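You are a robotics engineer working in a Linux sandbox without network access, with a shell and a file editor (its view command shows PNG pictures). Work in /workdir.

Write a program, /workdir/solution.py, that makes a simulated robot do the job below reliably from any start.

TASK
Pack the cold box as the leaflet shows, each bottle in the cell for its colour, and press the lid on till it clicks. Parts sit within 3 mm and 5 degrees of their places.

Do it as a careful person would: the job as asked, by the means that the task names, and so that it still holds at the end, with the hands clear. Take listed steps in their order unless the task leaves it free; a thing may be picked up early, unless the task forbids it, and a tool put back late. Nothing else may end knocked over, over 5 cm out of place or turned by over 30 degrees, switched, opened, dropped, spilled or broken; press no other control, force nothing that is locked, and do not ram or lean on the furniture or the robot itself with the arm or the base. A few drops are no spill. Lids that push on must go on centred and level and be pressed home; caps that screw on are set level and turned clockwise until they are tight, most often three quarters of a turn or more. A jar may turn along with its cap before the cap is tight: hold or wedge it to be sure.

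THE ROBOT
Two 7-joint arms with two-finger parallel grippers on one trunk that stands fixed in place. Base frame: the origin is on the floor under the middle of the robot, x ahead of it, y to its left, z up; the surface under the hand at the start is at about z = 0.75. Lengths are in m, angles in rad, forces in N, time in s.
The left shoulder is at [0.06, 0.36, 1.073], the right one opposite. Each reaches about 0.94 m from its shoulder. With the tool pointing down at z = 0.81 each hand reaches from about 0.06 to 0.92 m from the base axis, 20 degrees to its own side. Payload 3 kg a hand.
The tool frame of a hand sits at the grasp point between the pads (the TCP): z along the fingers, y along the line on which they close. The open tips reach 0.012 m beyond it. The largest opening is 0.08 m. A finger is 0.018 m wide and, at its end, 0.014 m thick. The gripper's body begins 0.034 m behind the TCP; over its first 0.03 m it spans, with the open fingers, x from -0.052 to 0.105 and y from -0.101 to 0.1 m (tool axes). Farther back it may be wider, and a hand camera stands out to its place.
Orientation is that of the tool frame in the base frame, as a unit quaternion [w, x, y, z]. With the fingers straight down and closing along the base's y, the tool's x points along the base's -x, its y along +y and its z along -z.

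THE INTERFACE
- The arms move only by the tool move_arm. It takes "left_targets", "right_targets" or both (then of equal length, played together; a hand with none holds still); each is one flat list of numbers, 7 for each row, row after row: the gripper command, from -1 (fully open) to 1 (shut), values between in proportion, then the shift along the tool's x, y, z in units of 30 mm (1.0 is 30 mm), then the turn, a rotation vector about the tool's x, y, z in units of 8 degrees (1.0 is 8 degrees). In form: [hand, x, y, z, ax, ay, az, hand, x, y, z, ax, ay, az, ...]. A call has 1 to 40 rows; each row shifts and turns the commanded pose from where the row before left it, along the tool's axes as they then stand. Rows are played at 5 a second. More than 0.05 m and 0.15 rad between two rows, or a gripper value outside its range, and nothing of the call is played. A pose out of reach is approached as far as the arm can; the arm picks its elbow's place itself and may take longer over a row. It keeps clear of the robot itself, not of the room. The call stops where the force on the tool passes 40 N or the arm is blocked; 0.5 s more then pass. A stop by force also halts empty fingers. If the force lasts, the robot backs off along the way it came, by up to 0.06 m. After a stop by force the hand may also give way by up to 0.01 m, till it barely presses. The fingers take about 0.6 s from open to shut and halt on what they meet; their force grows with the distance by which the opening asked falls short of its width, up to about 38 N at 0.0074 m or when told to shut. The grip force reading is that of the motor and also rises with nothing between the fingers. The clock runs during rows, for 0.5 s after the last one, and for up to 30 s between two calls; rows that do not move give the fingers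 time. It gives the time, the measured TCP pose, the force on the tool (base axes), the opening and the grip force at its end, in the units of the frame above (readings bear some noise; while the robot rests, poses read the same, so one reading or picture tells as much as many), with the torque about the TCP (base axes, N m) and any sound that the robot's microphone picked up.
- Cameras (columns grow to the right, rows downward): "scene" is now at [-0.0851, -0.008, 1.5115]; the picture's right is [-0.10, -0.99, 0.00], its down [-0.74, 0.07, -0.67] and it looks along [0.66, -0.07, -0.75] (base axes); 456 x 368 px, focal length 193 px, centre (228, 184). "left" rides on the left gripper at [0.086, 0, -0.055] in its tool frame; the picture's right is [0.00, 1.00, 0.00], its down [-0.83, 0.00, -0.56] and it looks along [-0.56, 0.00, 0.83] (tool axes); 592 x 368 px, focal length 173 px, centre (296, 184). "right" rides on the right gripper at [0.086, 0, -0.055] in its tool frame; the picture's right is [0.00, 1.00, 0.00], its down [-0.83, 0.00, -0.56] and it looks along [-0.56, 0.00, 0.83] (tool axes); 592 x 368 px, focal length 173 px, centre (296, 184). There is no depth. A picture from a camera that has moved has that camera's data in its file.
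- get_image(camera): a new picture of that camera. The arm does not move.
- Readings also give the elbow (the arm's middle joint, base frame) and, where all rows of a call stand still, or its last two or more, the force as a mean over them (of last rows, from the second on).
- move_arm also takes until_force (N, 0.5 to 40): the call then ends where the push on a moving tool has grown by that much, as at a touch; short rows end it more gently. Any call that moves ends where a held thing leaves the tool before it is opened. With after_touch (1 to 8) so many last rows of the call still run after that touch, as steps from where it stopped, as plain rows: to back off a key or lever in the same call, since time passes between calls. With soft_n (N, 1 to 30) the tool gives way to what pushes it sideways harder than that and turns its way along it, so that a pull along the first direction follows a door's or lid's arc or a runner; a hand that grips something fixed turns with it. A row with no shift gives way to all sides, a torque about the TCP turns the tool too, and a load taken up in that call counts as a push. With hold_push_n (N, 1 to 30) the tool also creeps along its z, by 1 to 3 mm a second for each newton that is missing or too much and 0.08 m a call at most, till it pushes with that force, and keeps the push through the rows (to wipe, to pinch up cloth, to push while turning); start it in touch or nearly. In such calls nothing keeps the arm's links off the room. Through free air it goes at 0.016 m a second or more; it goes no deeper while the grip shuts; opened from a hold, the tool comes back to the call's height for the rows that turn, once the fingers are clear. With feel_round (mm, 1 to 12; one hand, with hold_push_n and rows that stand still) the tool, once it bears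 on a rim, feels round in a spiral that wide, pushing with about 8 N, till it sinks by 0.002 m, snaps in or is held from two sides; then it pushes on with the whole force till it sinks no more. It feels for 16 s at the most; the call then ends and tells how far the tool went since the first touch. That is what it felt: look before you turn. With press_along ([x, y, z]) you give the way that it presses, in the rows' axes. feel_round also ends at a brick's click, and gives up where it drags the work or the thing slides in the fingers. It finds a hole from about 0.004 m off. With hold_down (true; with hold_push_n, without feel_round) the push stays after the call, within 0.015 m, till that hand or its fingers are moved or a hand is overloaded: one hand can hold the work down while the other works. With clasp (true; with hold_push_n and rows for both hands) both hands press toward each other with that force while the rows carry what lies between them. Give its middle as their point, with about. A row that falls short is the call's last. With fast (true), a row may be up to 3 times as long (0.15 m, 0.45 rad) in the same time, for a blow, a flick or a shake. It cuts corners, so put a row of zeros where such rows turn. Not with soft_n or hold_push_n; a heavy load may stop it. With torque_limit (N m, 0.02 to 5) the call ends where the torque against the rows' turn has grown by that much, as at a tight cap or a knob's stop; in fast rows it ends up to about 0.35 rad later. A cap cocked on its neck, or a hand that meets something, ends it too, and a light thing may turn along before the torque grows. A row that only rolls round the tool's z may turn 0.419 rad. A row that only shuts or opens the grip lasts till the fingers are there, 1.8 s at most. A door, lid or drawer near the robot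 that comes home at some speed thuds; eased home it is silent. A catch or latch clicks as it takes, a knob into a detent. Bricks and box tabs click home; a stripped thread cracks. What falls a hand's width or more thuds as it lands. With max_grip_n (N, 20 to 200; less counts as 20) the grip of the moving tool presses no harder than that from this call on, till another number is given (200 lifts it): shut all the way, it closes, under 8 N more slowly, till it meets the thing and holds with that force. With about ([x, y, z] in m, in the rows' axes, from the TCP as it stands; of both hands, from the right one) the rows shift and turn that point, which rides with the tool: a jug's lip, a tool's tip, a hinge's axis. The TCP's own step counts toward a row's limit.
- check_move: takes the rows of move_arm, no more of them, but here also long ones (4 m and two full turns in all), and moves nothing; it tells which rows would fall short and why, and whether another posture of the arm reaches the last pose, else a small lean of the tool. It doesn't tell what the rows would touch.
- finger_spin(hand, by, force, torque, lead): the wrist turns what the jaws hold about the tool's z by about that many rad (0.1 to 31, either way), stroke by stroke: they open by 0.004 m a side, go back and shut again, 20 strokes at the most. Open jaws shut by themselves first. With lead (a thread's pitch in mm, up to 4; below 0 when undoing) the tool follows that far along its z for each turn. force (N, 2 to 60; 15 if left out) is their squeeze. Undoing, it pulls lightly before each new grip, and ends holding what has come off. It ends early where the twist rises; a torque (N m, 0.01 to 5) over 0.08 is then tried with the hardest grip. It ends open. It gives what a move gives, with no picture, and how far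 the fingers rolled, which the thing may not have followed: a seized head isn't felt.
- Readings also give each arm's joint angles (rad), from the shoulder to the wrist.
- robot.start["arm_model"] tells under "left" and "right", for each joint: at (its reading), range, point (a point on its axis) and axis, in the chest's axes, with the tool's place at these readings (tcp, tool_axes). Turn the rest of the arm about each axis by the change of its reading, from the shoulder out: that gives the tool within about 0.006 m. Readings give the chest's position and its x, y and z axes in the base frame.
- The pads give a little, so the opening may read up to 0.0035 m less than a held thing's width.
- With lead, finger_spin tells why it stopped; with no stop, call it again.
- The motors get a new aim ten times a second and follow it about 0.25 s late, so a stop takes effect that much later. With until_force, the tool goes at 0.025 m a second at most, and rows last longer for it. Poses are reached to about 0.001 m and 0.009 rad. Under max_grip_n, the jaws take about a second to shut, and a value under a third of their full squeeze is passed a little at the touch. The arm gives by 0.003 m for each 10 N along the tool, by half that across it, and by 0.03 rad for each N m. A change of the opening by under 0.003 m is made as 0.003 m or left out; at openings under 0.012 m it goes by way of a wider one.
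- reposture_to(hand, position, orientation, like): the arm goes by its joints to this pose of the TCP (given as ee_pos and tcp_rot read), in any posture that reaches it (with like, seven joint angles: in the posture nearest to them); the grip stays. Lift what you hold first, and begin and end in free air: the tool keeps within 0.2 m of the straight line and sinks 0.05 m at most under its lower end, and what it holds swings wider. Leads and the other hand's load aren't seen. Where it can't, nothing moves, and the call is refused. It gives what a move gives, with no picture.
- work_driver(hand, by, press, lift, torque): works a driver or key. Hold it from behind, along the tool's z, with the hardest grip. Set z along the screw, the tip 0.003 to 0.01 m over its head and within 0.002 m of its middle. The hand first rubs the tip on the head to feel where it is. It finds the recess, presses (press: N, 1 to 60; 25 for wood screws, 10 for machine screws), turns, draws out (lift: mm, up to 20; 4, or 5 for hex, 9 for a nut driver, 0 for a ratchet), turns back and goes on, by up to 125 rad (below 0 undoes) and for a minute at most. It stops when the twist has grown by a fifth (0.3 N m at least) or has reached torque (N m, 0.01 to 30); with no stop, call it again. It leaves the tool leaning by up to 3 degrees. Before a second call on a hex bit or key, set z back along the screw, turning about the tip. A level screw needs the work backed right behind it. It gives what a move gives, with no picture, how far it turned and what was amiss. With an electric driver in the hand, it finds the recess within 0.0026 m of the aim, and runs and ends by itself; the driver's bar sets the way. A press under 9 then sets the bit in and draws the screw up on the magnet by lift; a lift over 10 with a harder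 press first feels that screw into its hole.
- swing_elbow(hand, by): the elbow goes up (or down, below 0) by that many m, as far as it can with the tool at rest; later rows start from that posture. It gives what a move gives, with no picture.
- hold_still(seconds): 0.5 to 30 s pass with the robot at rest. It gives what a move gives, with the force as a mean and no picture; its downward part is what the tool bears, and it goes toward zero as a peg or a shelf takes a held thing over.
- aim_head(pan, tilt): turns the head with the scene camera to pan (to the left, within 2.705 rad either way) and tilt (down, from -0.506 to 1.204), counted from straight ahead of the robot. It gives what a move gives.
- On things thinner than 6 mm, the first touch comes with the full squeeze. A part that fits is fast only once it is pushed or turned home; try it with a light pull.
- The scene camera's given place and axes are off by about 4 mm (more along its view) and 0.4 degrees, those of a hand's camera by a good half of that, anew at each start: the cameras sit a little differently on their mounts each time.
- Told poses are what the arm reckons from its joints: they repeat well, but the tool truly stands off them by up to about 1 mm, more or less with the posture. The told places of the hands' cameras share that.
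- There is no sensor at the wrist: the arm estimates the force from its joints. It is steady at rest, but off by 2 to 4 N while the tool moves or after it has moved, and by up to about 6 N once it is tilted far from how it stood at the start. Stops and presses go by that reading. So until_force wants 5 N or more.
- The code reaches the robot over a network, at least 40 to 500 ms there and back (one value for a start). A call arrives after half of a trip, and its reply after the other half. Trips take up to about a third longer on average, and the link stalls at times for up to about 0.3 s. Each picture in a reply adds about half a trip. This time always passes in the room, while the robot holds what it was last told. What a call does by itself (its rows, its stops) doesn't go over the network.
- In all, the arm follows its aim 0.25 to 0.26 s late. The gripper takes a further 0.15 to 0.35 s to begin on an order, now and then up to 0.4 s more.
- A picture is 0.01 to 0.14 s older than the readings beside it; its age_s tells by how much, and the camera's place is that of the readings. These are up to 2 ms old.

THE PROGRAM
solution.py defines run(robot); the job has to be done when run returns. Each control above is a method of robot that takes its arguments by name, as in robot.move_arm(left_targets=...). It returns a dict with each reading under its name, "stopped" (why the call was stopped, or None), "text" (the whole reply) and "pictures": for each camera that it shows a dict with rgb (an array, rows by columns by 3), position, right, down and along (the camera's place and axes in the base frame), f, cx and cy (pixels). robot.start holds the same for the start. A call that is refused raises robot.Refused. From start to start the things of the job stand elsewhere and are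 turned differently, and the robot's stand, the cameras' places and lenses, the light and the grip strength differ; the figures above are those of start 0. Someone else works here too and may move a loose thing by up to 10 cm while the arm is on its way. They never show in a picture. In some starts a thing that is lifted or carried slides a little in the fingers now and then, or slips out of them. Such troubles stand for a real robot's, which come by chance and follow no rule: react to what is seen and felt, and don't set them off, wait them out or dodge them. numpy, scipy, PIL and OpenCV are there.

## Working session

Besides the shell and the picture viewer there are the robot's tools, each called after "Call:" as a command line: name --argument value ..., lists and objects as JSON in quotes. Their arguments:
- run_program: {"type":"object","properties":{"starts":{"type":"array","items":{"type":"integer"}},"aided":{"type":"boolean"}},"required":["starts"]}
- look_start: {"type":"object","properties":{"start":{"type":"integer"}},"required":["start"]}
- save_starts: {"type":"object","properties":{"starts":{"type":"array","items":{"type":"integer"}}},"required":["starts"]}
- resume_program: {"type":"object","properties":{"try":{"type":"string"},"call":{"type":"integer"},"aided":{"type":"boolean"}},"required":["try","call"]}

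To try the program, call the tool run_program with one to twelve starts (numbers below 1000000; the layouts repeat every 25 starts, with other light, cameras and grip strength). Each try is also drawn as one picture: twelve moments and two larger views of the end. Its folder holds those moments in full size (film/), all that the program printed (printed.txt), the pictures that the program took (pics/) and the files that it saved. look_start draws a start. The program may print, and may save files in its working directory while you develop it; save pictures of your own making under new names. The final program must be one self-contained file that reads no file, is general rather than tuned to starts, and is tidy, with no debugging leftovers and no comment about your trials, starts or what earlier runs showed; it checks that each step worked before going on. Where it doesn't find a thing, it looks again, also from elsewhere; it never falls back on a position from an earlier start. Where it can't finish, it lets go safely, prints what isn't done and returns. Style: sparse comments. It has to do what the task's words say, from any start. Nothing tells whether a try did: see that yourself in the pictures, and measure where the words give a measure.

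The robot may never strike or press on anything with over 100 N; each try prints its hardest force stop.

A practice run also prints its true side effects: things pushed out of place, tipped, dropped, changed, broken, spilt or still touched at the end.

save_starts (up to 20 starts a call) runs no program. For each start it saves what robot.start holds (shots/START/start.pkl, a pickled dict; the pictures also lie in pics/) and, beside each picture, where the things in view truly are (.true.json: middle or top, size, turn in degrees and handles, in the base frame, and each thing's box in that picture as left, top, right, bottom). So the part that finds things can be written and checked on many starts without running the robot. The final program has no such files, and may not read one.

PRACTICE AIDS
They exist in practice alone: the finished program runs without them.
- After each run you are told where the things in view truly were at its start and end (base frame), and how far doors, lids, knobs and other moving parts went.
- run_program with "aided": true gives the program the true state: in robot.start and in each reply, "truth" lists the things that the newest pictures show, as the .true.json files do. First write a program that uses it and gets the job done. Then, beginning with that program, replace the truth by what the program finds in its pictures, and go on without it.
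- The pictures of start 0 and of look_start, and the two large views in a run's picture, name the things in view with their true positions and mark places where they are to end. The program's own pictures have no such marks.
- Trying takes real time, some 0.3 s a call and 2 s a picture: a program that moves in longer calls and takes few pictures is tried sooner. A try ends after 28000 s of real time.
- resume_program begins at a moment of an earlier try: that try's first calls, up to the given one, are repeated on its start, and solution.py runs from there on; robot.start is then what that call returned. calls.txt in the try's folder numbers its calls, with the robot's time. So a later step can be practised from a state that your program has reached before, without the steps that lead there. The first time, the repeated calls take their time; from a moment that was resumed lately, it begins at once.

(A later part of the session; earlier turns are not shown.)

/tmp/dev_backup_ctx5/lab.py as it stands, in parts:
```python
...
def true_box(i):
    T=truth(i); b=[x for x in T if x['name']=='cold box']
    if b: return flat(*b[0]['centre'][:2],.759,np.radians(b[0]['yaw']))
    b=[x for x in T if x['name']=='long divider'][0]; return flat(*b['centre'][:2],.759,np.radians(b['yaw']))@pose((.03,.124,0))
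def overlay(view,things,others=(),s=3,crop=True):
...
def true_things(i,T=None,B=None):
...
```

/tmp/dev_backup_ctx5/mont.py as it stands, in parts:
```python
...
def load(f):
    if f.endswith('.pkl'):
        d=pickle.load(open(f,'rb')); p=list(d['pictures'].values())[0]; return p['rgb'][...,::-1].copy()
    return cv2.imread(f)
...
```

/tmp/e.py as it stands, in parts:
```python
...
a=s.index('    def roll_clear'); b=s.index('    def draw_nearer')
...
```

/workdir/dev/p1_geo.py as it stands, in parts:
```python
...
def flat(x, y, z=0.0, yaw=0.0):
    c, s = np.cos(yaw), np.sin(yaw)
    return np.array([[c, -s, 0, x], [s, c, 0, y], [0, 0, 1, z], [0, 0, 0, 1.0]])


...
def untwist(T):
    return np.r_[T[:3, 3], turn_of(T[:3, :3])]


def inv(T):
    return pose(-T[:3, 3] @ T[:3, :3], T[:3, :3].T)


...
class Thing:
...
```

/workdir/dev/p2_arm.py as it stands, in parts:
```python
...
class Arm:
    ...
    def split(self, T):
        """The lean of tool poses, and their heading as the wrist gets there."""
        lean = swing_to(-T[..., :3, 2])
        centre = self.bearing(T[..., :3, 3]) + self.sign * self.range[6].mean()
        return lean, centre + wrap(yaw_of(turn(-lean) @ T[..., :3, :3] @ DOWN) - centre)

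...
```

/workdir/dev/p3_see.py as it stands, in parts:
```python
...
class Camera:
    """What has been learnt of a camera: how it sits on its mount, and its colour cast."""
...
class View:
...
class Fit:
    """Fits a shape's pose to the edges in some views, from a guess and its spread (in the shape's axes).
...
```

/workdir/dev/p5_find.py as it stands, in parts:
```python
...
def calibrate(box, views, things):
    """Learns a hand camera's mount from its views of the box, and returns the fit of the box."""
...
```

Call:
run_program --starts '[175,176,177,178,179,180,181,182,183,184,185,186]'

```text
start 175: the program ran to its end; ended at 757 s after 335 calls; force stops 0; side effects: none; picture: runs/073_start175/film.png
truly, at the start (base frame, m): long divider middle [0.672, 0.148, 0.787], turned -135.0 degrees; short divider middle [0.679, 0.233, 0.787], turned -135.0 degrees; short divider middle [0.587, 0.142, 0.787], turned -135.0 degrees; ice pack middle [0.469, -0.023, 0.802], turned -135.0 degrees; ice pack middle [0.412, -0.08, 0.802], turned -135.0 degrees; pink yoghurt bottle middle [0.531, -0.285, 0.805], turned 46.0 degrees; yellow yoghurt bottle middle [0.392, -0.272, 0.771], turned -47.0 degrees; green yoghurt bottle middle [0.621, -0.109, 0.805], turned -3.0 degrees; yellow yoghurt bottle middle [0.62, -0.269, 0.796], turned -132.0 degrees; green yoghurt bottle middle [0.417, -0.336, 0.796], turned 30.0 degrees; pink yoghurt bottle middle [0.518, -0.129, 0.805], turned -135.0 degrees; temperature logger middle [0.54, 0.033, 0.803], turned -135.0 degrees; cold box lid middle [0.953, 0.33, 0.795], turned 4.0 degrees; cold box leaflet middle [0.659, -0.373, 0.883], turned -135.0 degrees; packing board middle [0.695, 0.083, 0.767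], turned -135.0 degrees; cold box middle [0.739, 0.039, 0.801], turned -135.0 degrees
truly, at the end (base frame, m): cold box lid middle [0.74, 0.039, 0.869], turned 45.0 degrees; cold box leaflet middle [0.659, -0.373, 0.883], turned -135.0 degrees
The box is packed and shut.

start 176: the program ran to its end; ended at 549 s after 284 calls; force stops 0; side effects: none; picture: runs/073_start176/film.png
truly, at the start (base frame, m): long divider middle [0.421, 0.48, 0.787], turned -90.0 degrees; short divider middle [0.365, 0.545, 0.787], turned -90.0 degrees; short divider middle [0.365, 0.415, 0.787], turned -90.0 degrees; ice pack middle [0.398, 0.215, 0.802], turned -90.0 degrees; ice pack middle [0.398, 0.135, 0.802], turned -90.0 degrees; pink yoghurt bottle middle [0.603, 0.009, 0.796], turned -171.0 degrees; yellow yoghurt bottle middle [0.569, 0.172, 0.805], turned 2.0 degrees; green yoghurt bottle middle [0.493, 0.198, 0.805], turned -84.0 degrees; yellow yoghurt bottle middle [0.586, 0.25, 0.805], turned -90.0 degrees; green yoghurt bottle middle [0.586, 0.1, 0.805], turned -90.0 degrees; pink yoghurt bottle middle [0.419, 0.062, 0.805], turned 99.0 degrees; temperature logger middle [0.408, 0.305, 0.803], turned -90.0 degrees; cold box lid middle [0.468, 0.782, 0.795], turned 94.0 degrees; cold box leaflet middle [0.78, 0.102, 0.883], turned -90.0 degrees; cold box middle [0.545, 0.45, 0.801], turned -90.0 degrees; packing board middle [0.483, 0.45, 0.767], turned -90.0 degrees
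truly, at the end (base frame, m): cold box lid middle [0.546, 0.451, 0.869], turned 90.0 degrees; cold box middle [0.546, 0.451, 0.801], turned -90.0 degrees; packing board middle [0.483, 0.45, 0.767], turned -90.0 degrees
The box is packed and shut.

start 177: the program ran to its end; ended at 742 s after 338 calls; force stops 0; side effects: none; picture: runs/073_start177/film.png
truly, at the start (base frame, m): long divider middle [0.743, 0.148, 0.787], turned -135.0 degrees; short divider middle [0.75, 0.233, 0.787], turned -135.0 degrees; short divider middle [0.658, 0.141, 0.787], turned -135.0 degrees; ice pack middle [0.54, -0.023, 0.802], turned -135.0 degrees; ice pack middle [0.483, -0.08, 0.802], turned -135.0 degrees; pink yoghurt bottle middle [0.667, -0.202, 0.805], turned 78.0 degrees; yellow yoghurt bottle middle [0.585, -0.136, 0.805], turned -133.0 degrees; green yoghurt bottle middle [0.408, -0.087, 0.805], turned 170.0 degrees; yellow yoghurt bottle middle [0.734, -0.148, 0.805], turned 36.0 degrees; green yoghurt bottle middle [0.599, -0.274, 0.805], turned -135.0 degrees; pink yoghurt bottle middle [0.624, -0.059, 0.805], turned 39.0 degrees; temperature logger middle [0.61, 0.033, 0.803], turned -135.0 degrees; cold box lid middle [0.964, 0.318, 0.795], turned -95.0 degrees; packing board middle [0.766, 0.083, 0.767], turned -135.0 degrees; cold box middle [0.81, 0.039, 0.801], turned -135.0 degrees; cold box leaflet middle [0.736, -0.375, 0.883], turned -135.0 degrees
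truly, at the end (base frame, m): cold box lid middle [0.81, 0.039, 0.869], turned -135.0 degrees
The box is packed and shut.

start 178: the program ran to its end; ended at 1939 s after 981 calls; force stops 0; side effects: none; picture: runs/073_start178/film.png
truly, at the start (base frame, m): long divider middle [0.672, 0.148, 0.787], turned -135.0 degrees; short divider middle [0.679, 0.233, 0.787], turned -135.0 degrees; short divider middle [0.587, 0.142, 0.787], turned -135.0 degrees; ice pack middle [0.469, -0.023, 0.802], turned -135.0 degrees; ice pack middle [0.412, -0.08, 0.802], turned -135.0 degrees; pink yoghurt bottle middle [0.638, -0.247, 0.795], turned -43.0 degrees; yellow yoghurt bottle middle [0.408, -0.177, 0.805], turned -59.0 degrees; green yoghurt bottle middle [0.571, -0.076, 0.805], turned -135.0 degrees; yellow yoghurt bottle middle [0.636, -0.142, 0.805], turned -9.0 degrees; green yoghurt bottle middle [0.432, -0.332, 0.796], turned 59.0 degrees; pink yoghurt bottle middle [0.348, -0.116, 0.805], turned -117.0 degrees; temperature logger middle [0.54, 0.033, 0.803], turned -135.0 degrees; cold box lid middle [0.937, 0.337, 0.795], turned 32.0 degrees; cold box leaflet middle [0.659, -0.373, 0.883], turned -135.0 degrees; packing board middle [0.695, 0.083, 0.767], turned -135.0 degrees; cold box middle [0.739, 0.039, 0.801], turned -135.0 degrees
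truly, at the end (base frame, m): cold box lid middle [0.739, 0.038, 0.869], turned 45.0 degrees; cold box leaflet middle [0.659, -0.373, 0.883], turned -135.0 degrees
Trying again: the long divider stands 51 mm too high.
Trying again: the short divider is not in sight.
Trying again: the short divider is not in sight.
Trying again: the short divider is not in sight.
Trying again: the short divider stands 8 mm too high.
Trying again: the short divider stands 8 mm too high.
Trying again: the short divider stands 8 mm too high.
Trying again: the fingers did not get down to the short divider.
Trying again: the fingers did not get down to the short divider.
Trying again: the logger does not go in.
The pink bottle may stand off the middle of its cell.
The yellow bottle may stand off the middle of its cell.
The yellow bottle may stand off the middle of its cell.
The yellow bottle may stand off the middle of its cell.
The pink bottle may stand off the middle of its cell.
The box is packed and shut.

start 179: the program ran to its end; ended at 666 s after 296 calls; force stops 0; side effects: none; picture: runs/073_start179/film.png
truly, at the start (base frame, m): long divider middle [0.371, 0.53, 0.787], turned -90.0 degrees; short divider middle [0.315, 0.595, 0.787], turned -90.0 degrees; short divider middle [0.315, 0.465, 0.787], turned -90.0 degrees; ice pack middle [0.348, 0.265, 0.802], turned -90.0 degrees; ice pack middle [0.348, 0.185, 0.802], turned -90.0 degrees; pink yoghurt bottle middle [0.569, 0.236, 0.805], turned 55.0 degrees; yellow yoghurt bottle middle [0.455, 0.043, 0.771], turned 178.0 degrees; green yoghurt bottle middle [0.397, 0.047, 0.771], turned 2.0 degrees; yellow yoghurt bottle middle [0.536, 0.3, 0.805], turned -90.0 degrees; green yoghurt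 bottle middle [0.544, 0.041, 0.771], turned -1.0 degrees; pink yoghurt bottle middle [0.289, 0.125, 0.805], turned 95.0 degrees; temperature logger middle [0.358, 0.355, 0.803], turned -90.0 degrees; cold box lid middle [0.447, 0.816, 0.795], turned 171.0 degrees; cold box middle [0.495, 0.5, 0.801], turned -90.0 degrees; packing board middle [0.433, 0.5, 0.767], turned -90.0 degrees; cold box leaflet middle [0.73, 0.152, 0.883], turned -90.0 degrees
truly, at the end (base frame, m): cold box lid middle [0.496, 0.499, 0.869], turned -90.0 degrees; cold box middle [0.496, 0.499, 0.801], turned -90.0 degrees; packing board middle [0.433, 0.5, 0.767], turned -90.0 degrees; woven sack middle [0.792, 0.605, 1.122]
The box is packed and shut.

start 180: the program ran to its end; ended at 656 s after 325 calls; force stops 0; side effects: none; picture: runs/073_start180/film.png
truly, at the start (base frame, m): long divider middle [0.672, 0.219, 0.787], turned -135.0 degrees; short divider middle [0.679, 0.304, 0.787], turned -135.0 degrees; short divider middle [0.587, 0.212, 0.787], turned -135.0 degrees; ice pack middle [0.469, 0.047, 0.802], turned -135.0 degrees; ice pack middle [0.412, -0.009, 0.802], turned -135.0 degrees; pink yoghurt bottle middle [0.573, -0.114, 0.805], turned -135.0 degrees; yellow yoghurt bottle middle [0.449, -0.148, 0.805], turned -171.0 degrees; green yoghurt bottle middle [0.491, 0.151, 0.805], turned 46.0 degrees; yellow yoghurt bottle middle [0.668, -0.153, 0.796], turned -128.0 degrees; green yoghurt bottle middle [0.495, -0.243, 0.796], turned -128.0 degrees; pink yoghurt bottle middle [0.518, -0.059, 0.805], turned -135.0 degrees; temperature logger middle [0.539, 0.104, 0.803], turned -135.0 degrees; cold box lid middle [0.96, 0.338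, 0.795], turned -123.0 degrees; cold box leaflet middle [0.659, -0.303, 0.883], turned -135.0 degrees; packing board middle [0.695, 0.154, 0.767], turned -135.0 degrees; cold box middle [0.739, 0.11, 0.801], turned -135.0 degrees
truly, at the end (base frame, m): cold box lid middle [0.739, 0.108, 0.869], turned 45.0 degrees
The box is packed and shut.

start 181: the program ran to its end; ended at 657 s after 344 calls; force stops 0; side effects: none; picture: runs/073_start181/film.png
truly, at the start (base frame, m): long divider middle [0.708, 0.042, 0.787], turned -135.0 degrees; short divider middle [0.714, 0.127, 0.787], turned -135.0 degrees; short divider middle [0.622, 0.035, 0.787], turned -135.0 degrees; ice pack middle [0.504, -0.129, 0.802], turned -135.0 degrees; ice pack middle [0.448, -0.186, 0.802], turned -135.0 degrees; pink yoghurt bottle middle [0.609, -0.291, 0.805], turned -135.0 degrees; yellow yoghurt bottle middle [0.457, -0.286, 0.805], turned 127.0 degrees; green yoghurt bottle middle [0.614, -0.16, 0.805], turned 169.0 degrees; yellow yoghurt bottle middle [0.662, -0.237, 0.805], turned -135.0 degrees; green yoghurt bottle middle [0.707, -0.337, 0.793], turned -133.0 degrees; pink yoghurt bottle middle [0.559, -0.244, 0.805], turned -17.0 degrees; temperature logger middle [0.575, -0.073, 0.803], turned -135.0 degrees; cold box lid middle [0.921, 0.168, 0.795], turned -45.0 degrees; cold box leaflet middle [0.702, -0.494, 0.883], turned -135.0 degrees; packing board middle [0.73, -0.023, 0.767], turned -135.0 degrees; cold box middle [0.774, -0.067, 0.801], turned -135.0 degrees
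truly, at the end (base frame, m): cold box lid middle [0.775, -0.066, 0.869], turned -135.0 degrees; cold box leaflet middle [0.702, -0.494, 0.883], turned -135.0 degrees
The box is packed and shut.

start 182: the program ran to its end; ended at 563 s after 294 calls; force stops 0; side effects: none; picture: runs/073_start182/film.png
truly, at the start (base frame, m): long divider middle [0.672, 0.077, 0.787], turned -135.0 degrees; short divider middle [0.679, 0.163, 0.787], turned -135.0 degrees; short divider middle [0.587, 0.071, 0.787], turned -135.0 degrees; ice pack middle [0.469, -0.094, 0.802], turned -135.0 degrees; ice pack middle [0.412, -0.151, 0.802], turned -135.0 degrees; pink yoghurt bottle middle [0.612, -0.278, 0.805], turned 122.0 degrees; yellow yoghurt bottle middle [0.587, -0.014, 0.805], turned 33.0 degrees; green yoghurt bottle middle [0.568, -0.122, 0.805], turned -29.0 degrees; yellow yoghurt bottle middle [0.46, -0.436, 0.796], turned -153.0 degrees; green yoghurt bottle middle [0.546, -0.317, 0.805], turned -102.0 degrees; pink yoghurt bottle middle [0.482, -0.012, 0.805], turned 46.0 degrees; temperature logger middle [0.54, -0.037, 0.803], turned -135.0 degrees; cold box lid middle [0.931, 0.252, 0.795], turned -20.0 degrees; cold box leaflet middle [0.67, -0.46, 0.883], turned -136.0 degrees; cold box middle [0.739, -0.032, 0.801], turned -135.0 degrees; packing board middle [0.695, 0.012, 0.767], turned -135.0 degrees
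truly, at the end (base frame, m): cold box lid middle [0.739, -0.032, 0.869], turned 45.0 degrees; cold box leaflet middle [0.67, -0.46, 0.883], turned -136.0 degrees
The box is packed and shut.

start 183: the program ran to its end; ended at 738 s after 343 calls; force stops 0; side effects: none; picture: runs/073_start183/film.png
truly, at the start (base frame, m): long divider middle [0.672, 0.148, 0.787], turned -135.0 degrees; short divider middle [0.679, 0.233, 0.787], turned -135.0 degrees; short divider middle [0.587, 0.142, 0.787], turned -135.0 degrees; ice pack middle [0.469, -0.023, 0.802], turned -135.0 degrees; ice pack middle [0.412, -0.08, 0.802], turned -135.0 degrees; pink yoghurt bottle middle [0.524, -0.261, 0.805], turned 16.0 degrees; yellow yoghurt bottle middle [0.369, -0.252, 0.771], turned -46.0 degrees; green yoghurt bottle middle [0.495, -0.123, 0.805], turned 65.0 degrees; yellow yoghurt bottle middle [0.686, -0.197, 0.794], turned -31.0 degrees; green yoghurt bottle middle [0.46, -0.306, 0.796], turned -145.0 degrees; pink yoghurt bottle middle [0.552, -0.19, 0.805], turned 151.0 degrees; temperature logger middle [0.54, 0.033, 0.803], turned -135.0 degrees; cold box lid middle [0.904, 0.325, 0.795], turned 5.0 degrees; cold box leaflet middle [0.659, -0.374, 0.883], turned -135.0 degrees; packing board middle [0.695, 0.083, 0.767], turned -135.0 degrees; cold box middle [0.739, 0.039, 0.801], turned -135.0 degrees
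truly, at the end (base frame, m): cold box lid middle [0.739, 0.039, 0.869], turned 45.0 degrees; cold box leaflet middle [0.661, -0.374, 0.883], turned -135.0 degrees
Trying again: the fingers did not get down to the yellow bottle.
The box is packed and shut.

start 184: the program ran to its end; ended at 646 s after 305 calls; force stops 0; side effects: none; picture: runs/073_start184/film.png
truly, at the start (base frame, m): long divider middle [0.672, 0.148, 0.787], turned -135.0 degrees; short divider middle [0.679, 0.233, 0.787], turned -135.0 degrees; short divider middle [0.587, 0.142, 0.787], turned -135.0 degrees; ice pack middle [0.469, -0.023, 0.802], turned -135.0 degrees; ice pack middle [0.412, -0.08, 0.802], turned -135.0 degrees; pink yoghurt bottle middle [0.573, -0.184, 0.805], turned -135.0 degrees; yellow yoghurt bottle middle [0.357, -0.24, 0.771], turned -46.0 degrees; green yoghurt bottle middle [0.359, -0.126, 0.805], turned 82.0 degrees; yellow yoghurt bottle middle [0.627, -0.131, 0.805], turned -135.0 degrees; green yoghurt bottle middle [0.481, -0.305, 0.796], turned -81.0 degrees; pink yoghurt bottle middle [0.535, -0.102, 0.805], turned -34.0 degrees; temperature logger middle [0.54, 0.033, 0.803], turned -135.0 degrees; cold box lid middle [0.892, 0.325, 0.795], turned -160.0 degrees; cold box leaflet middle [0.659, -0.373, 0.883], turned -135.0 degrees; packing board middle [0.695, 0.083, 0.767], turned -135.0 degrees; cold box middle [0.739, 0.039, 0.801], turned -135.0 degrees
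truly, at the end (base frame, m): cold box lid middle [0.74, 0.039, 0.869], turned -135.0 degrees; cold box leaflet middle [0.659, -0.373, 0.883], turned -135.0 degrees
The box is packed and shut.

start 185: the program ran to its end; ended at 637 s after 325 calls; force stops 0; side effects: none; picture: runs/073_start185/film.png
truly, at the start (base frame, m): long divider middle [0.521, 0.18, 0.787], turned -90.0 degrees; short divider middle [0.465, 0.245, 0.787], turned -90.0 degrees; short divider middle [0.465, 0.115, 0.787], turned -90.0 degrees; ice pack middle [0.498, -0.085, 0.802], turned -90.0 degrees; ice pack middle [0.498, -0.165, 0.802], turned -90.0 degrees; pink yoghurt bottle middle [0.686, -0.125, 0.805], turned -90.0 degrees; yellow yoghurt bottle middle [0.455, -0.319, 0.771], turned -179.0 degrees; green yoghurt bottle middle [0.608, -0.05, 0.805], turned -90.0 degrees; yellow yoghurt bottle middle [0.686, -0.05, 0.805], turned -90.0 degrees; green yoghurt bottle middle [0.701, -0.33, 0.796], turned 42.0 degrees; pink yoghurt bottle middle [0.661, -0.209, 0.805], turned -179.0 degrees; temperature logger middle [0.508, 0.005, 0.803], turned -90.0 degrees; cold box lid middle [0.639, 0.458, 0.795], turned 104.0 degrees; cold box leaflet middle [0.861, -0.201, 0.883], turned -89.0 degrees; cold box middle [0.645, 0.15, 0.801], turned -90.0 degrees; packing board middle [0.583, 0.15, 0.767], turned -90.0 degrees
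truly, at the end (base frame, m): cold box lid middle [0.646, 0.15, 0.869], turned 90.0 degrees
Trying again: the lid did not come up.
The box is packed and shut.

start 186: the program ran to its end; ended at 660 s after 331 calls; force stops 1, the hardest at 42 N; side effects: none; picture: runs/073_start186/film.png
truly, at the start (base frame, m): long divider middle [0.708, 0.113, 0.787], turned -135.0 degrees; short divider middle [0.714, 0.198, 0.787], turned -135.0 degrees; short divider middle [0.622, 0.106, 0.787], turned -135.0 degrees; ice pack middle [0.504, -0.059, 0.802], turned -135.0 degrees; ice pack middle [0.448, -0.115, 0.802], turned -135.0 degrees; pink yoghurt bottle middle [0.605, -0.247, 0.805], turned -172.0 degrees; yellow yoghurt bottle middle [0.366, -0.137, 0.805], turned -17.0 degrees; green yoghurt bottle middle [0.6, -0.126, 0.805], turned -33.0 degrees; yellow yoghurt bottle middle [0.662, -0.167, 0.805], turned -135.0 degrees; green yoghurt bottle middle [0.532, -0.353, 0.796], turned -70.0 degrees; pink yoghurt bottle middle [0.566, -0.18, 0.805], turned 130.0 degrees; temperature logger middle [0.575, -0.002, 0.803], turned -135.0 degrees; cold box lid middle [0.955, 0.274, 0.795], turned 66.0 degrees; cold box leaflet middle [0.694, -0.408, 0.883], turned -135.0 degrees; packing board middle [0.73, 0.048, 0.767], turned -135.0 degrees; cold box middle [0.774, 0.004, 0.801], turned -135.0 degrees
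truly, at the end (base frame, m): cold box lid middle [0.776, 0.004, 0.869], turned 45.0 degrees; cold box leaflet middle [0.694, -0.408, 0.883], turned -135.0 degrees
The box is packed and shut.
```

```bash
cd /workdir/dev; python chk.py '073_*'; cat chk.py; ls /workdir/runs/073_start178/pics | head -80 | tr '\n' ' '; sed -n 1,70p /workdir/runs/073_start178/calls.txt | cut -c1-200
```

```text
"""check sheet: leaflet steps beside the packed box (rectified, box frame)"""
from lab import *
rows=[]
for d in sorted(glob.glob('/workdir/runs/'+sys.argv[1]), key=lambda s:(s.split('_start')[0],int(s.split('start')[1]))):
    n=int(d.split('start')[1]); B=true_box(n); T=truth(n)
    lf=[x for x in T if 'leaflet' in x['name']]
    P=[]
    for j in sorted(glob.glob(d+'/pics/*.json'), key=lambda s:int(s.split('/')[-1].split('_')[0])):
        if 'scene' in j or 'true' in j: continue
        p=json.load(open(j)); p['file']=j[:-5]+'.png'; P.append(p)
    def rect(p,pts):
        R=np.c_[p['right'],p['down'],p['along']]; q=(pts-p['position'])@R
        u=(p['cx']+p['f']*q[...,0]/np.maximum(q[...,2],.01)-.5).astype(np.float32); v=(p['cy']+p['f']*q[...,1]/np.maximum(q[...,2],.01)-.5).astype(np.float32)
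        return cv2.remap(cv2.imread(p['file']),u,v,cv2.INTER_CUBIC)
    c=np.array(lf[0]['centre']) if lf else carry(B,(.35,.25,.12))
    L=flat(c[0],c[1],.75,yaw_of(B))@SLANT
    p=min(P[2:22],key=lambda p:np.linalg.norm(np.array(p['position'])+.2*np.array(p['along'])-c)+.5*np.linalg.norm(np.array(p['position'])-c))
    x,y=np.meshgrid(np.arange(-.12,.12,.0008),np.arange(.045,-.075,-.0008)); a=rect(p,carry(L,np.stack([x,y,0*x],-1)))
    x,y=np.meshgrid(np.arange(-.15,.15,.001),np.arange(.075,-.075,-.001)); pts=carry(B,np.stack([x,y,0*x+.108],-1))
    def score(im):
        h=cv2.cvtColor(im,cv2.COLOR_BGR2HSV); s=[h[int(75-r*26)-6:int(75-r*26)+6,int(150+k*51)-6:int(150+k*51)+6,1].mean() for r in(1,-1) for k in(-1,0,1)]
        return min(s)+.1*np.mean(s)
    ims=[rect(p,pts) for p in P[-40:]]; good=[i for i in ims if score(i)>85]; b=good[-1] if good else max(ims,key=score)
    im=np.hstack([a[:150,:300],b[:150,:300]]); cv2.putText(im,str(n),(3,16),0,.6,(0,0,255),2); rows.append(np.pad(im,((0,4),(0,10),(0,0))))
while len(rows)%2: rows.append(rows[0]*0)
cv2.imwrite('/workdir/v/a.png',np.vstack([np.hstack(rows[i:i+2]) for i in range(0,len(rows),2)]))
000_left.json 000_left.png 000_right.json 000_right.png 000_scene.json 000_scene.png 004_right.json 004_right.png 006_right.json 006_right.png 008_right.json 008_right.png 011_right.json 011_right.png 013_right.json 013_right.png 015_right.json 015_right.png 018_right.json 018_right.png 021_right.json 021_right.png 025_left.json 025_left.png 028_left.json 028_left.png 030_left.json 030_left.png 033_left.json 033_left.png 035_left.json 035_left.png 038_left.json 038_left.png 040_left.json 040_left.png 048_left.json 048_left.png 050_left.json 050_left.png 055_left.json 055_left.png 064_left.json 064_left.png 075_left.json 075_left.png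 078_left.json 078_left.png 081_left.json 081_left.png 083_left.json 083_left.png 085_left.json 085_left.png 088_left.json 088_left.png 090_left.json 090_left.png 092_left.json 092_left.png 095_left.json 095_left.png 099_right.json 099_right.png 1004_right.json 1004_right.png 1007_left.json 1007_left.png 1015_left.json 1015_left.png 1017_left.json 1017_left.png 1019_left.json 1019_left.png 101_right.json 101_right.png 1021_left.json 1021_left.png 1030_left.json 1030_left.png 1 4.5 s move_arm
2 7.2 s move_arm
3 7.5 s get_image
4 9.8 s move_arm
5 10.1 s get_image
6 11.6 s move_arm
7 11.8 s get_image
8 16.6 s move_arm
9 16.8 s get_image
10 18.7 s move_arm
11 19.0 s get_image
12 21.4 s move_arm
13 21.7 s get_image
14 24.4 s move_arm
15 24.7 s get_image
16 28.8 s move_arm
17 29.1 s get_image
18 34.8 s move_arm
19 38.8 s move_arm
20 39.0 s get_image
21 41.4 s move_arm
22 41.6 s get_image
23 44.0 s move_arm
24 44.2 s get_image
25 47.5 s move_arm
26 47.7 s get_image
27 50.5 s move_arm
28 50.7 s get_image
29 55.6 s move_arm
30 55.9 s get_image
31 60.2 s move_arm
32 60.4 s get_image
33 61.6 s move_arm
34 64.3 s move_arm
35 65.9 s move_arm
36 67.4 s move_arm
37 70.0 s move_arm
38 70.2 s get_image
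39 71.4 s move_arm
40 71.6 s get_image
41 72.9 s move_arm
42 74.1 s move_arm
43 75.0 s move_arm
44 75.3 s get_image
45 76.5 s move_arm
46 77.6 s move_arm
47 84.5 s move_arm
48 85.5 s move_arm
49 89.5 s move_arm
50 90.4 s move_arm
51 90.6 s get_image
52 91.8 s move_arm
53 92.9 s move_arm
54 99.9 s move_arm
55 100.8 s move_arm
56 107.8 s move_arm
57 109.3 s move_arm
58 111.7 s move_arm
59 113.4 s move_arm
60 113.6 s get_image
61 117.2 s move_arm
62 117.4 s get_image
63 120.5 s move_arm
64 120.8 s get_image
65 123.3 s move_arm
66 123.5 s get_image
67 126.3 s move_arm
68 126.5 s get_image
69 130.1 s move_arm
70 130.3 s get_image
```

View /workdir/v/a.png

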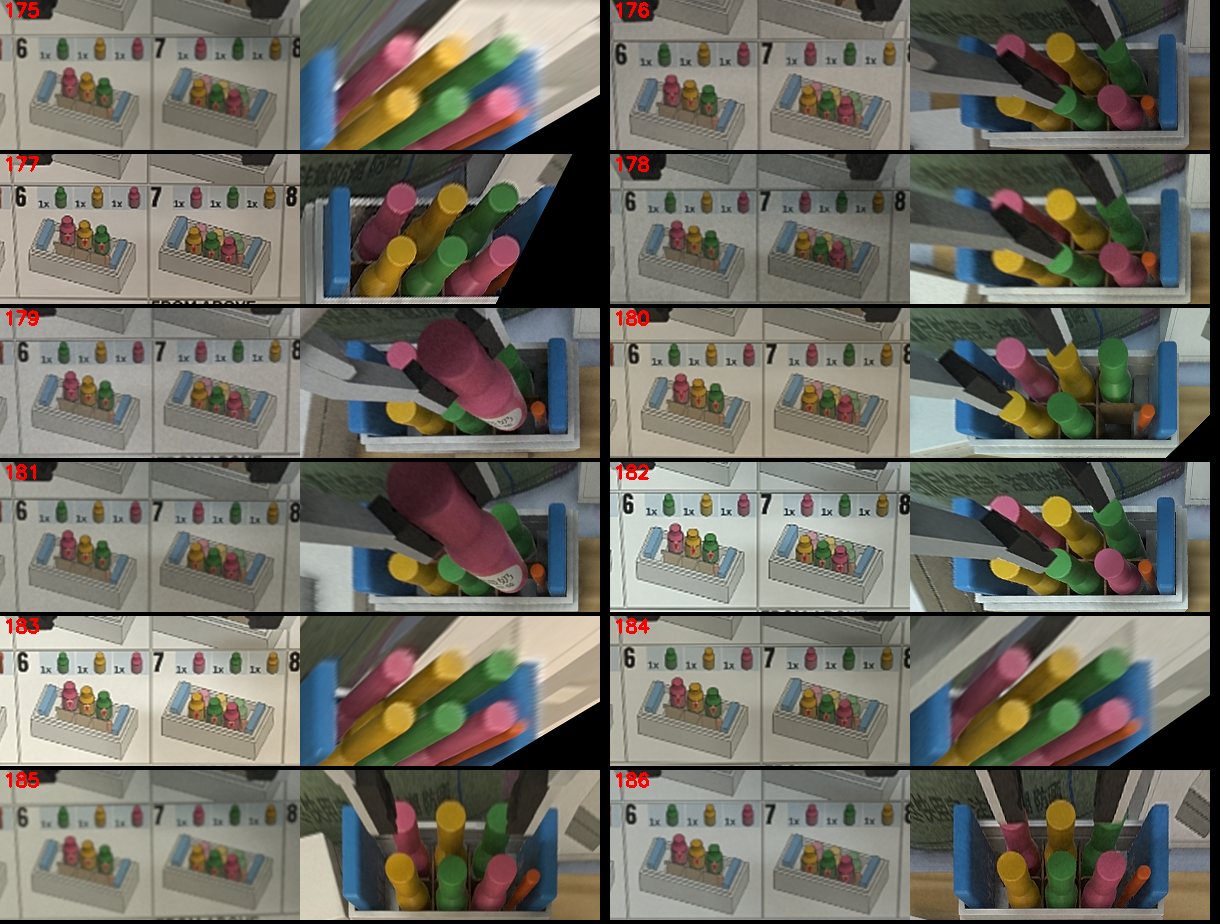

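```bash
cd /workdir/dev; cat > mp.py <<'E'
"""mp.py RUN scale cols picnumbers..."""
import sys,glob,cv2,numpy as np
d=glob.glob('/workdir/runs/'+sys.argv[1])[0]; s=float(sys.argv[2]); c=int(sys.argv[3]); ims=[]
for k in sys.argv[4:]:
    f=glob.glob(d+'/pics/%03d_*.png'%int(k))[0]; im=cv2.imread(f)[::-1,::-1][:, 76:516].copy(); im=cv2.resize(im,None,fx=s,fy=s,interpolation=cv2.INTER_CUBIC if s>1 else cv2.INTER_AREA)
    cv2.putText(im,k,(4,im.shape[0]-6),0,.6,(0,0,255),2); ims.append(im)
while len(ims)%c: ims.append(ims[0]*0)
cv2.imwrite('/workdir/v/a.png',np.vstack([np.hstack(ims[i:i+c]) for i in range(0,len(ims),c)]))
E
ls /workdir/runs/073_start178/pics | grep png | sed 's/_.*//' | sort -n | tr '\n' ' '; python mp.py 073_start178 0.9 4 25 28 30 33 35 38 40 48 50 55 64 75; cat /workdir/runs/073_start178/printed.txt | head -30
```

```text
000 000 000 004 006 008 011 013 015 018 021 025 028 030 033 035 038 040 048 050 055 064 075 078 081 083 085 088 090 092 095 099 101 104 106 109 111 113 117 119 121 125 127 134 136 144 147 150 153 159 161 173 176 178 180 182 184 187 189 191 195 197 199 201 203 205 208 215 218 220 222 224 226 229 231 233 235 238 241 243 245 247 249 251 255 257 259 261 263 266 268 270 272 274 277 280 282 284 287 289 296 298 307 312 319 321 326 328 330 332 334 336 338 341 343 345 347 353 355 363 372 374 379 381 383 385 387 389 391 393 395 398 400 406 408 419 421 425 427 429 431 433 435 437 440 442 444 446 451 453 455 457 459 461 463 467 469 475 477 479 481 483 485 487 491 493 499 501 511 514 517 519 525 527 534 542 545 547 553 555 565 567 573 575 581 585 591 596 604 613 621 624 626 628 630 632 634 636 642 644 648 652 661 665 672 679 685 687 691 698 705 706 713 720 727 734 743 749 751 755 762 763 770 777 785 792 801 807 809 814 815 818 825 827 832 833 840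 847 854 861 869 876 878 883 884 887 894 901 908 910 915 916 918 925 927 934 941 948 955 964 966 973 980 987 994 1004 1007 1015 1017 1019 1021 1030 1032 1039 1043 1045 Trying again: the long divider stands 51 mm too high.
Trying again: the short divider is not in sight.
Trying again: the short divider is not in sight.
Trying again: the short divider is not in sight.
Trying again: the short divider stands 8 mm too high.
Trying again: the short divider stands 8 mm too high.
Trying again: the short divider stands 8 mm too high.
Trying again: the fingers did not get down to the short divider.
Trying again: the fingers did not get down to the short divider.
Trying again: the logger does not go in.
The pink bottle may stand off the middle of its cell.
The yellow bottle may stand off the middle of its cell.
The yellow bottle may stand off the middle of its cell.
The yellow bottle may stand off the middle of its cell.
The pink bottle may stand off the middle of its cell.
The box is packed and shut.
```

View /workdir/v/a.png

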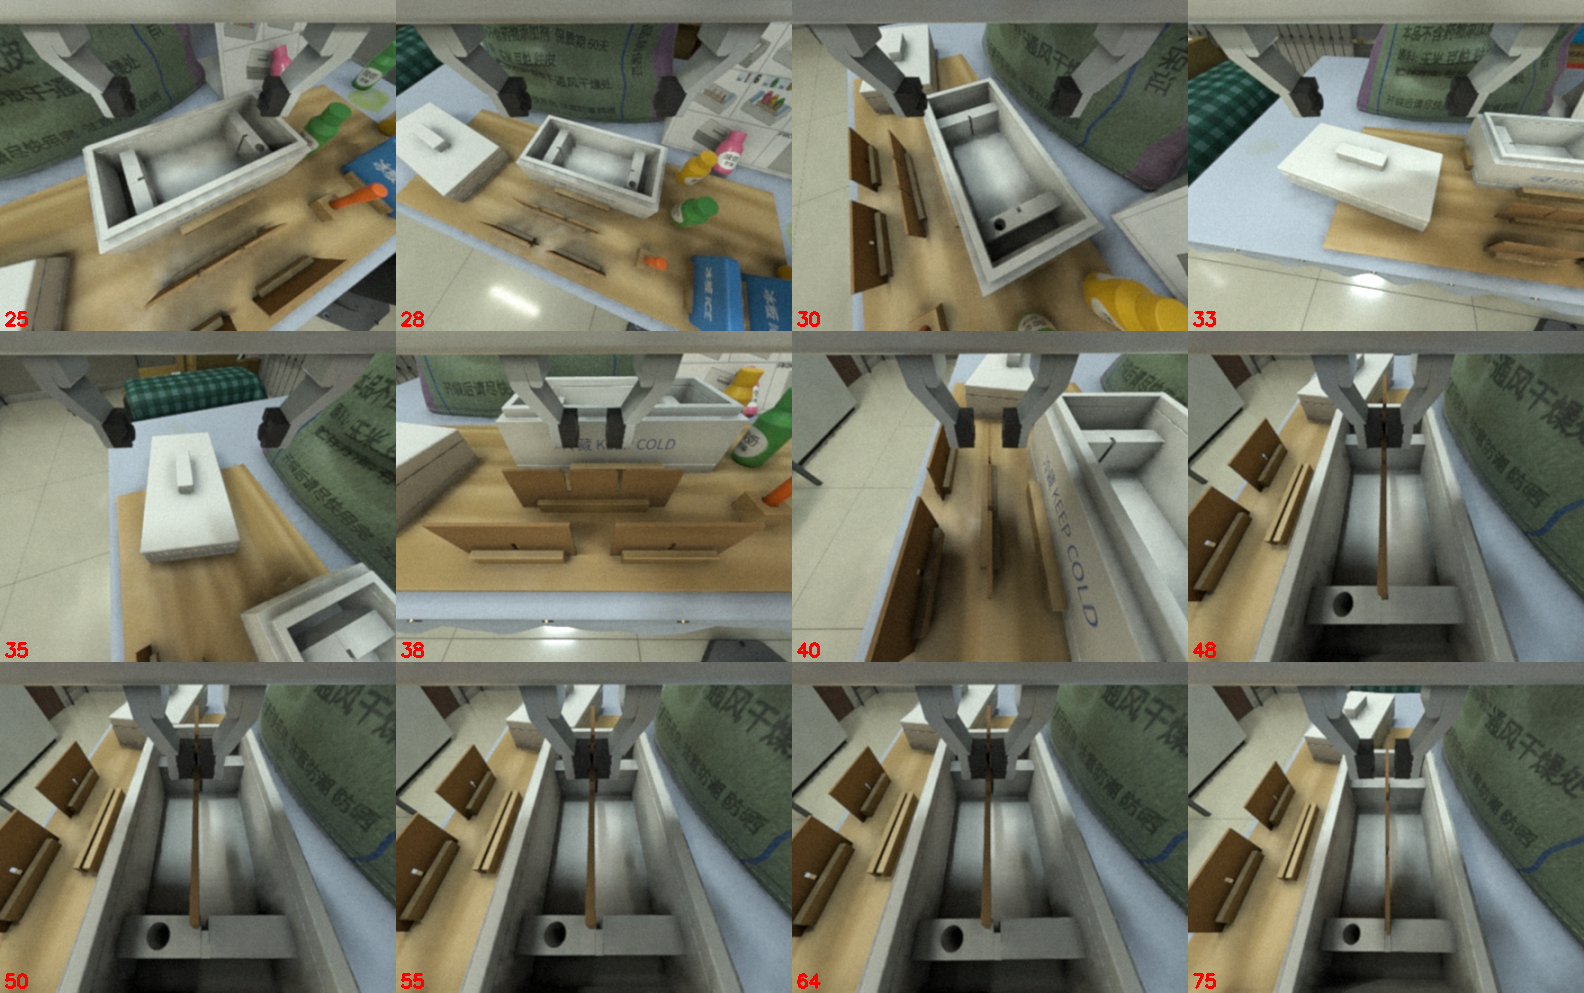

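```bash
cd /workdir/dev; cat /workdir/runs/073_start178/pics/025_left.json; cat >> lab.py <<'E'
def load_pic(run,k,cams,opening=0.08):
    d=glob.glob('/workdir/runs/'+run)[0]; j=glob.glob(d+'/pics/%03d_*.json'%k); j=[x for x in j if 'true' not in x][0]; side=j.split('_')[-1][:-5]
    p=json.load(open(j)); p['rgb']=cv2.imread(j[:-5]+'.png')[...,::-1]
    return View(p,cams.setdefault(side,Camera(side)),opening)
E
cat > t86.py <<'E'
from lab import *
run='073_start178'; cams={}; B=true_box(178)
def off(T): return (untwist(inv(B)@T)*1e3).round(1)
box=Thing('box',B@flat(.002,.002)); things=[Thing('board',B),Thing('backdrop',B)]
f=calibrate(box,[load_pic(run,k,cams) for k in (4,6,8)],things); print('right',off(f.at),untwist(cams['right'].mount)*1e3)
box.at=f.at; board=f.at
V=[load_pic(run,k,cams) for k in (25,28,30)]
f=calibrate(box,V,true_things(178)[1:]); print('left',off(f.at),untwist(cams['left'].mount)*1e3,f.matches)
box.at=f.at
ims=[overlay(v,[box],s=3) for v in V]
for k in (48,50,55,64,75):
    v=load_pic(run,k,cams,0.003)
    fit=Fit(box.shape,board,(0.0015,0.0015,0.001,0.003,0.003,0.005),[v],things,jitter=0); print(k,off(fit.at),fit.match,fit.count)
    if k in (48,50): ims.append(overlay(v,[Thing('box',fit.at)],s=3))
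H=max(i.shape[0] for i in ims[:3]); a=np.hstack([np.pad(i,((0,H-i.shape[0]),(0,0),(0,0))) for i in ims[:3]])
H=max(i.shape[0] for i in ims[3:]); b=np.hstack([np.pad(i,((0,H-i.shape[0]),(0,0),(0,0))) for i in ims[3:]])
W=max(a.shape[1],b.shape[1]); im=np.vstack([np.pad(i,((0,0),(0,W-i.shape[1]),(0,0))) for i in (a,b)])
cv2.imwrite('/workdir/v/a.png',cv2.resize(im,None,fx=.8,fy=.8,interpolation=cv2.INTER_AREA))
E
python t86.py; sed -n 120,284p p3_see.py
```

```text
{"position": [0.7013, 0.1478, 1.0046], "right": [0.9462, 0.3236, -0.0031], "down": [0.2854, -0.8298, 0.4795], "along": [0.1526, -0.4547, -0.8775], "f": 172.9, "cx": 296.0, "cy": 184.0, "age_s": 0.025}    calib 0.02 0.972 -6.37 [-1.7 -0.  -0.4  6.  -2.1 -0.2]
right [ 0.3 -0.7 -6.4  0.3  0.3 -0.8] [-1.66337907 -0.02126718 -0.43974072  6.02824354 -2.09589024 -0.17478504]
    calib 0.02 0.93 2.29 [-0.6  0.3  1.1  2.7  1.4  0.6]
    calib 0.0006 0.93 0.077 [-0.6 -0.7  3.   2.7  1.5  0.7]
left [ 0.5  0.2  0.1 -0.3 -0.2 -1.3] [-0.63365328 -0.69756956  3.01138005  2.71363803  1.52145265  0.67297469] [np.float64(0.8967844707328441), np.float64(0.9261536687883816), np.float64(0.9505668242223022)]
48 [ 0.6 -4.9 -7.  -0.8 -1.  -0.4] 0.6212465990954353 519
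50 [ 0.9 -4.3 -7.7 -1.9 -1.2 -0.4] 0.6141066914170321 512
55 [-0.4 -4.5 -7.  -3.1 -1.  -1.2] 0.6035087659340138 509
64 [ 0.7 -4.1 -7.3 -2.1 -0.4 -1.2] 0.6146553243366765 519
75 [  0.2  -2.1  -3.1   0.4  -2.6 -11.2] 0.7154753319340842 523
    for other in others:
        if keep.any():
            grown = -0.001 if other.kind in ('board', 'leaflet') else 0.0012
            keep[keep] = ~hidden(eye[:3, 3], carry(at, points[keep]), other.solids(), grown)
    return points[keep], pixels[keep], unit(along[keep])[:, ::-1] * (1, -1)


def worth(strength):
    return 0.6 * ramp(strength, 2.5, 7) + 0.4 * ramp(strength, 7, 25)


def best_shift(edges, effects):
    """A search over the unknowns, counted in their spreads, for the values that put most points on edges.

    Each row of edges marks the edges along one point's normal; effects tell how the unknowns move it.
    """
    random = np.random.default_rng(0)
    _, sizes, ways = np.linalg.svd(effects / np.sqrt(len(effects)), full_matrices=False)
    ways, sizes = ways[sizes > 0.15], sizes[sizes > 0.15]
    moves = (2 * ways @ effects.T).astype(np.float32)
    rows, last = np.arange(len(edges)) * edges.shape[1], edges.shape[1] - 1
    trials = random.normal(size=(3000, len(ways))) * random.uniform(0.3, 1.3, (3000, 1))
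    for blur, kept in ((1.5, 40), (1.2, 24), (1.0, 12), (0.8, 6), (0.7, 3), (0.6, 1)):
        table = np.zeros_like(edges)
        for k in range(-int(5 * blur), int(5 * blur) + 1):
            np.maximum(table, np.roll(edges, k, 1) * np.exp(-0.5 * (k / 2 / blur) ** 2), out=table)
        table[:, [0, -1]] = 0
        spots = np.clip(trials.astype(np.float32) @ moves + last / 2 + 0.5, 0, last).astype(int)
        scores = table.ravel()[rows + spots].sum(1) - 0.7 * (trials ** 2).sum(1)
        best = trials[np.argsort(-scores)[:kept]]
        steps = random.normal(size=(1200 // kept, *best.shape)) * np.minimum(0.5, 0.5 * blur / sizes)
        trials = np.vstack([best, *(best + steps)])
    return best[0] @ ways


class Fit:
    """Fits a shape's pose to the edges in some views, from a guess and its spread (in the shape's axes).

    Given the pose as each view alone shows it (apart), it also fits the mount of the views' camera.
    """

    def __init__(self, shape, guess, spread, views, others=(), jitter=0.0004, apart=None, pivot=None):
        self.shape, self.guess, self.views, self.apart = shape, guess, views, apart
        self.pivot = shape.middle if pivot is None else pivot
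        self.others = solid(others)
        sigma = [*spread, *(MOUNT_SPREAD if apart else [0] * 6)]
        for view in views:
            known = view.camera.known or apart
            sigma += [jitter] * 3 + [2 * jitter] * 3 if known else MOUNT_SPREAD
        sigma = np.array(sigma + [shape.stoutness]) + 1e-7
        self.x = np.zeros(len(sigma))
        if apart:
            self.x[12:-1] = np.ravel([untwist(inv(v.told) @ guess @ inv(T) @ v.eye) for v, T in zip(views, apart)])
        else:
            self.search(sigma)
        for reach in (2.5, 2, 1.5, 1.5):
            H, g, hits = np.diag(sigma ** -2), -self.x / sigma ** 2, dict.fromkeys(views, np.zeros((2, 0)))
            for view, pixels, normals, J in self.samples():
                offset, strength = view.find_edges(pixels, normals, reach, self.shape.greys)
                weight = ramp(strength, 2, 14) / (1 + (offset / (0.3 * reach)) ** 2) / 0.6 ** 2
                H += J.T @ (J * weight[:, None])
                g += J.T @ (weight * offset)
                hits[view] = np.array([ramp(strength, 2.5, 6), worth(strength)]) * ramp(np.abs(offset), 1.0, 0.6)
            self.x += np.linalg.solve(H, g)
        self.at, self.moved, self.mount = self.placed(), self.x[:6], twist(self.x[6:12])
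        self.doubt = np.sqrt(np.diag(np.linalg.inv(H)))[:6]
        self.matches = [found.sum() / (len(found) + 5) for found, _ in hits.values()]
        hits = np.hstack([np.zeros((2, 0)), *hits.values()])
        self.count = hits.shape[1]
        self.match = hits[0].sum() / (self.count + 5)
        self.merit = hits[1].sum() - 0.3 * self.count - 0.5 * np.sum((self.moved / sigma[:6]) ** 2)

    def placed(self):
        centre = pose(self.pivot)
        return self.guess @ centre @ twist(self.x[:6]) @ inv(centre)

    def samples(self):
        """For each view: edge pixels, their normals, and how the unknowns move them along these."""
        at = self.placed()
        for k, view in enumerate(self.views):
            own = slice(12 + 6 * k, 18 + 6 * k)
            eye = (view.told if self.apart else view.eye) @ twist(self.x[6:12] + self.x[own])
            points, pixels, normals = visible_edges(view, eye, self.shape, at, self.others)
            if len(points) > 3:
                local = inv(eye) @ at
                seen = carry(local, points)
                a = np.c_[normals, -(normals * seen[:, :2]).sum(1) / seen[:, 2]] * view.f / seen[:, 2:]
                J = np.zeros((len(points), len(self.x)))
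                J[:, :3] = a @ (inv(eye) @ self.guess)[:3, :3]
                J[:, 3:6] = np.cross(points - self.pivot, a @ local[:3, :3])
                J[:, 6:12] = J[:, own] = -np.c_[a, np.cross(seen, a)]
                J[:, -1] = (a @ local[:3, :3] * self.shape.outward(points)).sum(1)
                yield view, pixels + self.x[-1] * J[:, -1:] * normals, normals, J

    def search(self, sigma):
        samples = list(self.samples())
        if samples:
            effects = np.vstack([J for *_, J in samples]) * sigma
            reach = int(np.clip(3 * np.percentile(np.linalg.norm(effects, axis=1), 80), 4, 30))
            slopes = [view.slopes(pixels, normals, reach, self.shape.greys) for view, pixels, normals, _ in samples]
            edges = np.vstack([peak * worth(slope[:, 1:-1]) for slope, peak in slopes])
            thin = len(edges) // 300 + 1
            self.x += sigma * best_shift(edges[::thin], effects[::thin])


def best_fit(shape, guesses, spread, views, others=(), **options):
    return max((Fit(shape, guess, spread, views, others, **options) for guess in guesses), key=lambda f: f.merit)


class Plane:
    """A level grid of cells, for finding things by their look from above."""

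    def __init__(self, frame, x0, x1, y0, y1, cell):
        self.frame, self.cell = frame, cell
        self.x, self.y = np.meshgrid(np.arange(x0, x1, cell), np.arange(y0, y1, cell))

    def points(self, z):
        return carry(self.frame, np.stack([self.x, self.y, np.full_like(self.x, z)], -1))

    def match(self, layer, spots, yaw):
        """For each cell, the layer's mean over the spots when they are turned by yaw and put there."""
        cells = np.round(np.asarray(spots)[:, :2] @ turn([0, 0, yaw])[:2, :2].T / self.cell).astype(int)
        half = np.abs(cells).max(0)
        kernel = np.zeros(2 * half[::-1] + 1, np.float32)
        np.add.at(kernel, (cells[:, 1] + half[1], cells[:, 0] + half[0]), 1 / len(cells))
        return cv2.filter2D(layer.astype(np.float32), -1, kernel, borderType=cv2.BORDER_CONSTANT)

    def peaks(self, scores, yaws, z, count, apart):
        """The best poses in a stack of scores, one layer for each yaw."""
        scores, found = np.array(scores), []
        for _ in range(count):
            k, i, j = np.unravel_index(scores.argmax(), scores.shape)
            found.append((scores[k, i, j], self.frame @ flat(self.x[i, j], self.y[i, j], z, yaws[k])))
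            near = np.hypot(self.x - self.x[i, j], self.y - self.y[i, j]) < apart
            for m in np.flatnonzero(np.abs(wrap(np.array(yaws) - yaws[k])) < 0.15):
                scores[m][near] = -9
        return found


def patch(x0, x1, y0, y1, step=0.01):
    return np.array(list(itertools.product(np.arange(x0, x1 + 1e-6, step), np.arange(y0, y1 + 1e-6, step))))


def find_board(views, table):
    """Likely places of the box, from the colours of the packing board and of what stands on it."""
    plane = Plane(np.eye(4), -0.2, 1.5, -1.2, 1.4, 0.008)
    maps = [view.colours() for view in views]

    def layer(colour, z):
        pixels = [view.project(plane.points(table + BOARD_THICK + z)) for view in views]
        shows = sum(View.sample(m[colour], p) for m, p in zip(maps, pixels))
        return shows / (sum(View.sample(v.usable, p) for v, p in zip(views, pixels)) + 0.5)

    x0, x1, y0, y1 = BOARD_SPAN
    packs = [(x, y + d) for name, x, y, _ in HOLDERS if name == 'ice pack' for d in np.linspace(-0.04, 0.04, 9)]
    beyond = np.vstack([patch(x0, x1, y0 - 0.035, y0 - 0.015), patch(x1 + 0.015, x1 + 0.06, y0, y1)])
    wood, blue, white = layer('wood', 0), layer('blue', 0.075) + layer('blue', 0.045), layer('white', 0.075)
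    terms = [(wood, patch(x0 + 0.1, x1 - 0.01, y0 + 0.01, -0.08), 1.0), (wood, beyond, -1.0), (blue, packs, 0.5),
             (blue, np.array(packs) + (0, 0.11), -0.25), (layer('orange', 0.075), [HOLDERS[-1][1:3]], 0.2),
             (white - layer('wood', 0.075), patch(-0.125, 0.125, -0.06, 0.06), 0.7)]
    yaws = np.radians(np.arange(-180, 1, 2.5))
    scores = [sum(w * plane.match(image, spots, yaw) for image, spots, w in terms) for yaw in yaws]
    return plane.peaks(scores, yaws, table + BOARD_THICK, 3, 0.03)
```

```bash
cd /workdir/runs; grep -h "calib 0.02" 0[3-7]*/log.txt | sed 's/.*calib 0.02 //' | awk '{print $2}' | python -c "
import sys,numpy as np
a=np.array([float(x) for x in sys.stdin]); print(len(a),a.mean(),a.std(),np.sort(a)[:8],np.sort(a)[-8:])"; grep -h "calib 0.0006" 0[3-7]*/log.txt | sed 's/.*calib 0.0006 //' | awk '{print $1}' | sort -n | head -5; grep -c "" /dev/null; cd /workdir/shots; python - <<'E'
import json,glob
z=set()
for f in glob.glob('*/pics/000_*.true.json'):
    for t in json.load(open(f))['things']:
        if t['name']=='cold box': z.add(round(t['centre'][2],4))
print(z)
E
cd /workdir/dev; grep -n "TABLE" p*.py | cut -c1-170
```

```text
241 -1.05025377593361 2.1755051020641893 [-5.81 -5.78 -5.41 -5.35 -5.3  -5.27 -5.12 -5.09] [2.92 3.14 3.23 3.38 3.68 4.14 5.75 5.93]
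0.796
0.807
0.823
0.832
0.836
0
{0.801}
p1_geo.py:193:TABLE, BOARD_THICK = 0.75, 0.009
p4_move.py:31:        return raised(T, max(0, TABLE + level - carry(T, points)[:, 2].min()))
p5_find.py:31:    guess = flat(*guess[:2, 3], TABLE + BOARD_THICK, yaw_of(guess))
p6_bench.py:115:            (score, guess), *_ = find_board(views, TABLE)
p8_job.py:240:        elif name == 'lid' and not any(lid.at[2, 3] > TABLE + RIB for lid in self.loose('lid')):
```

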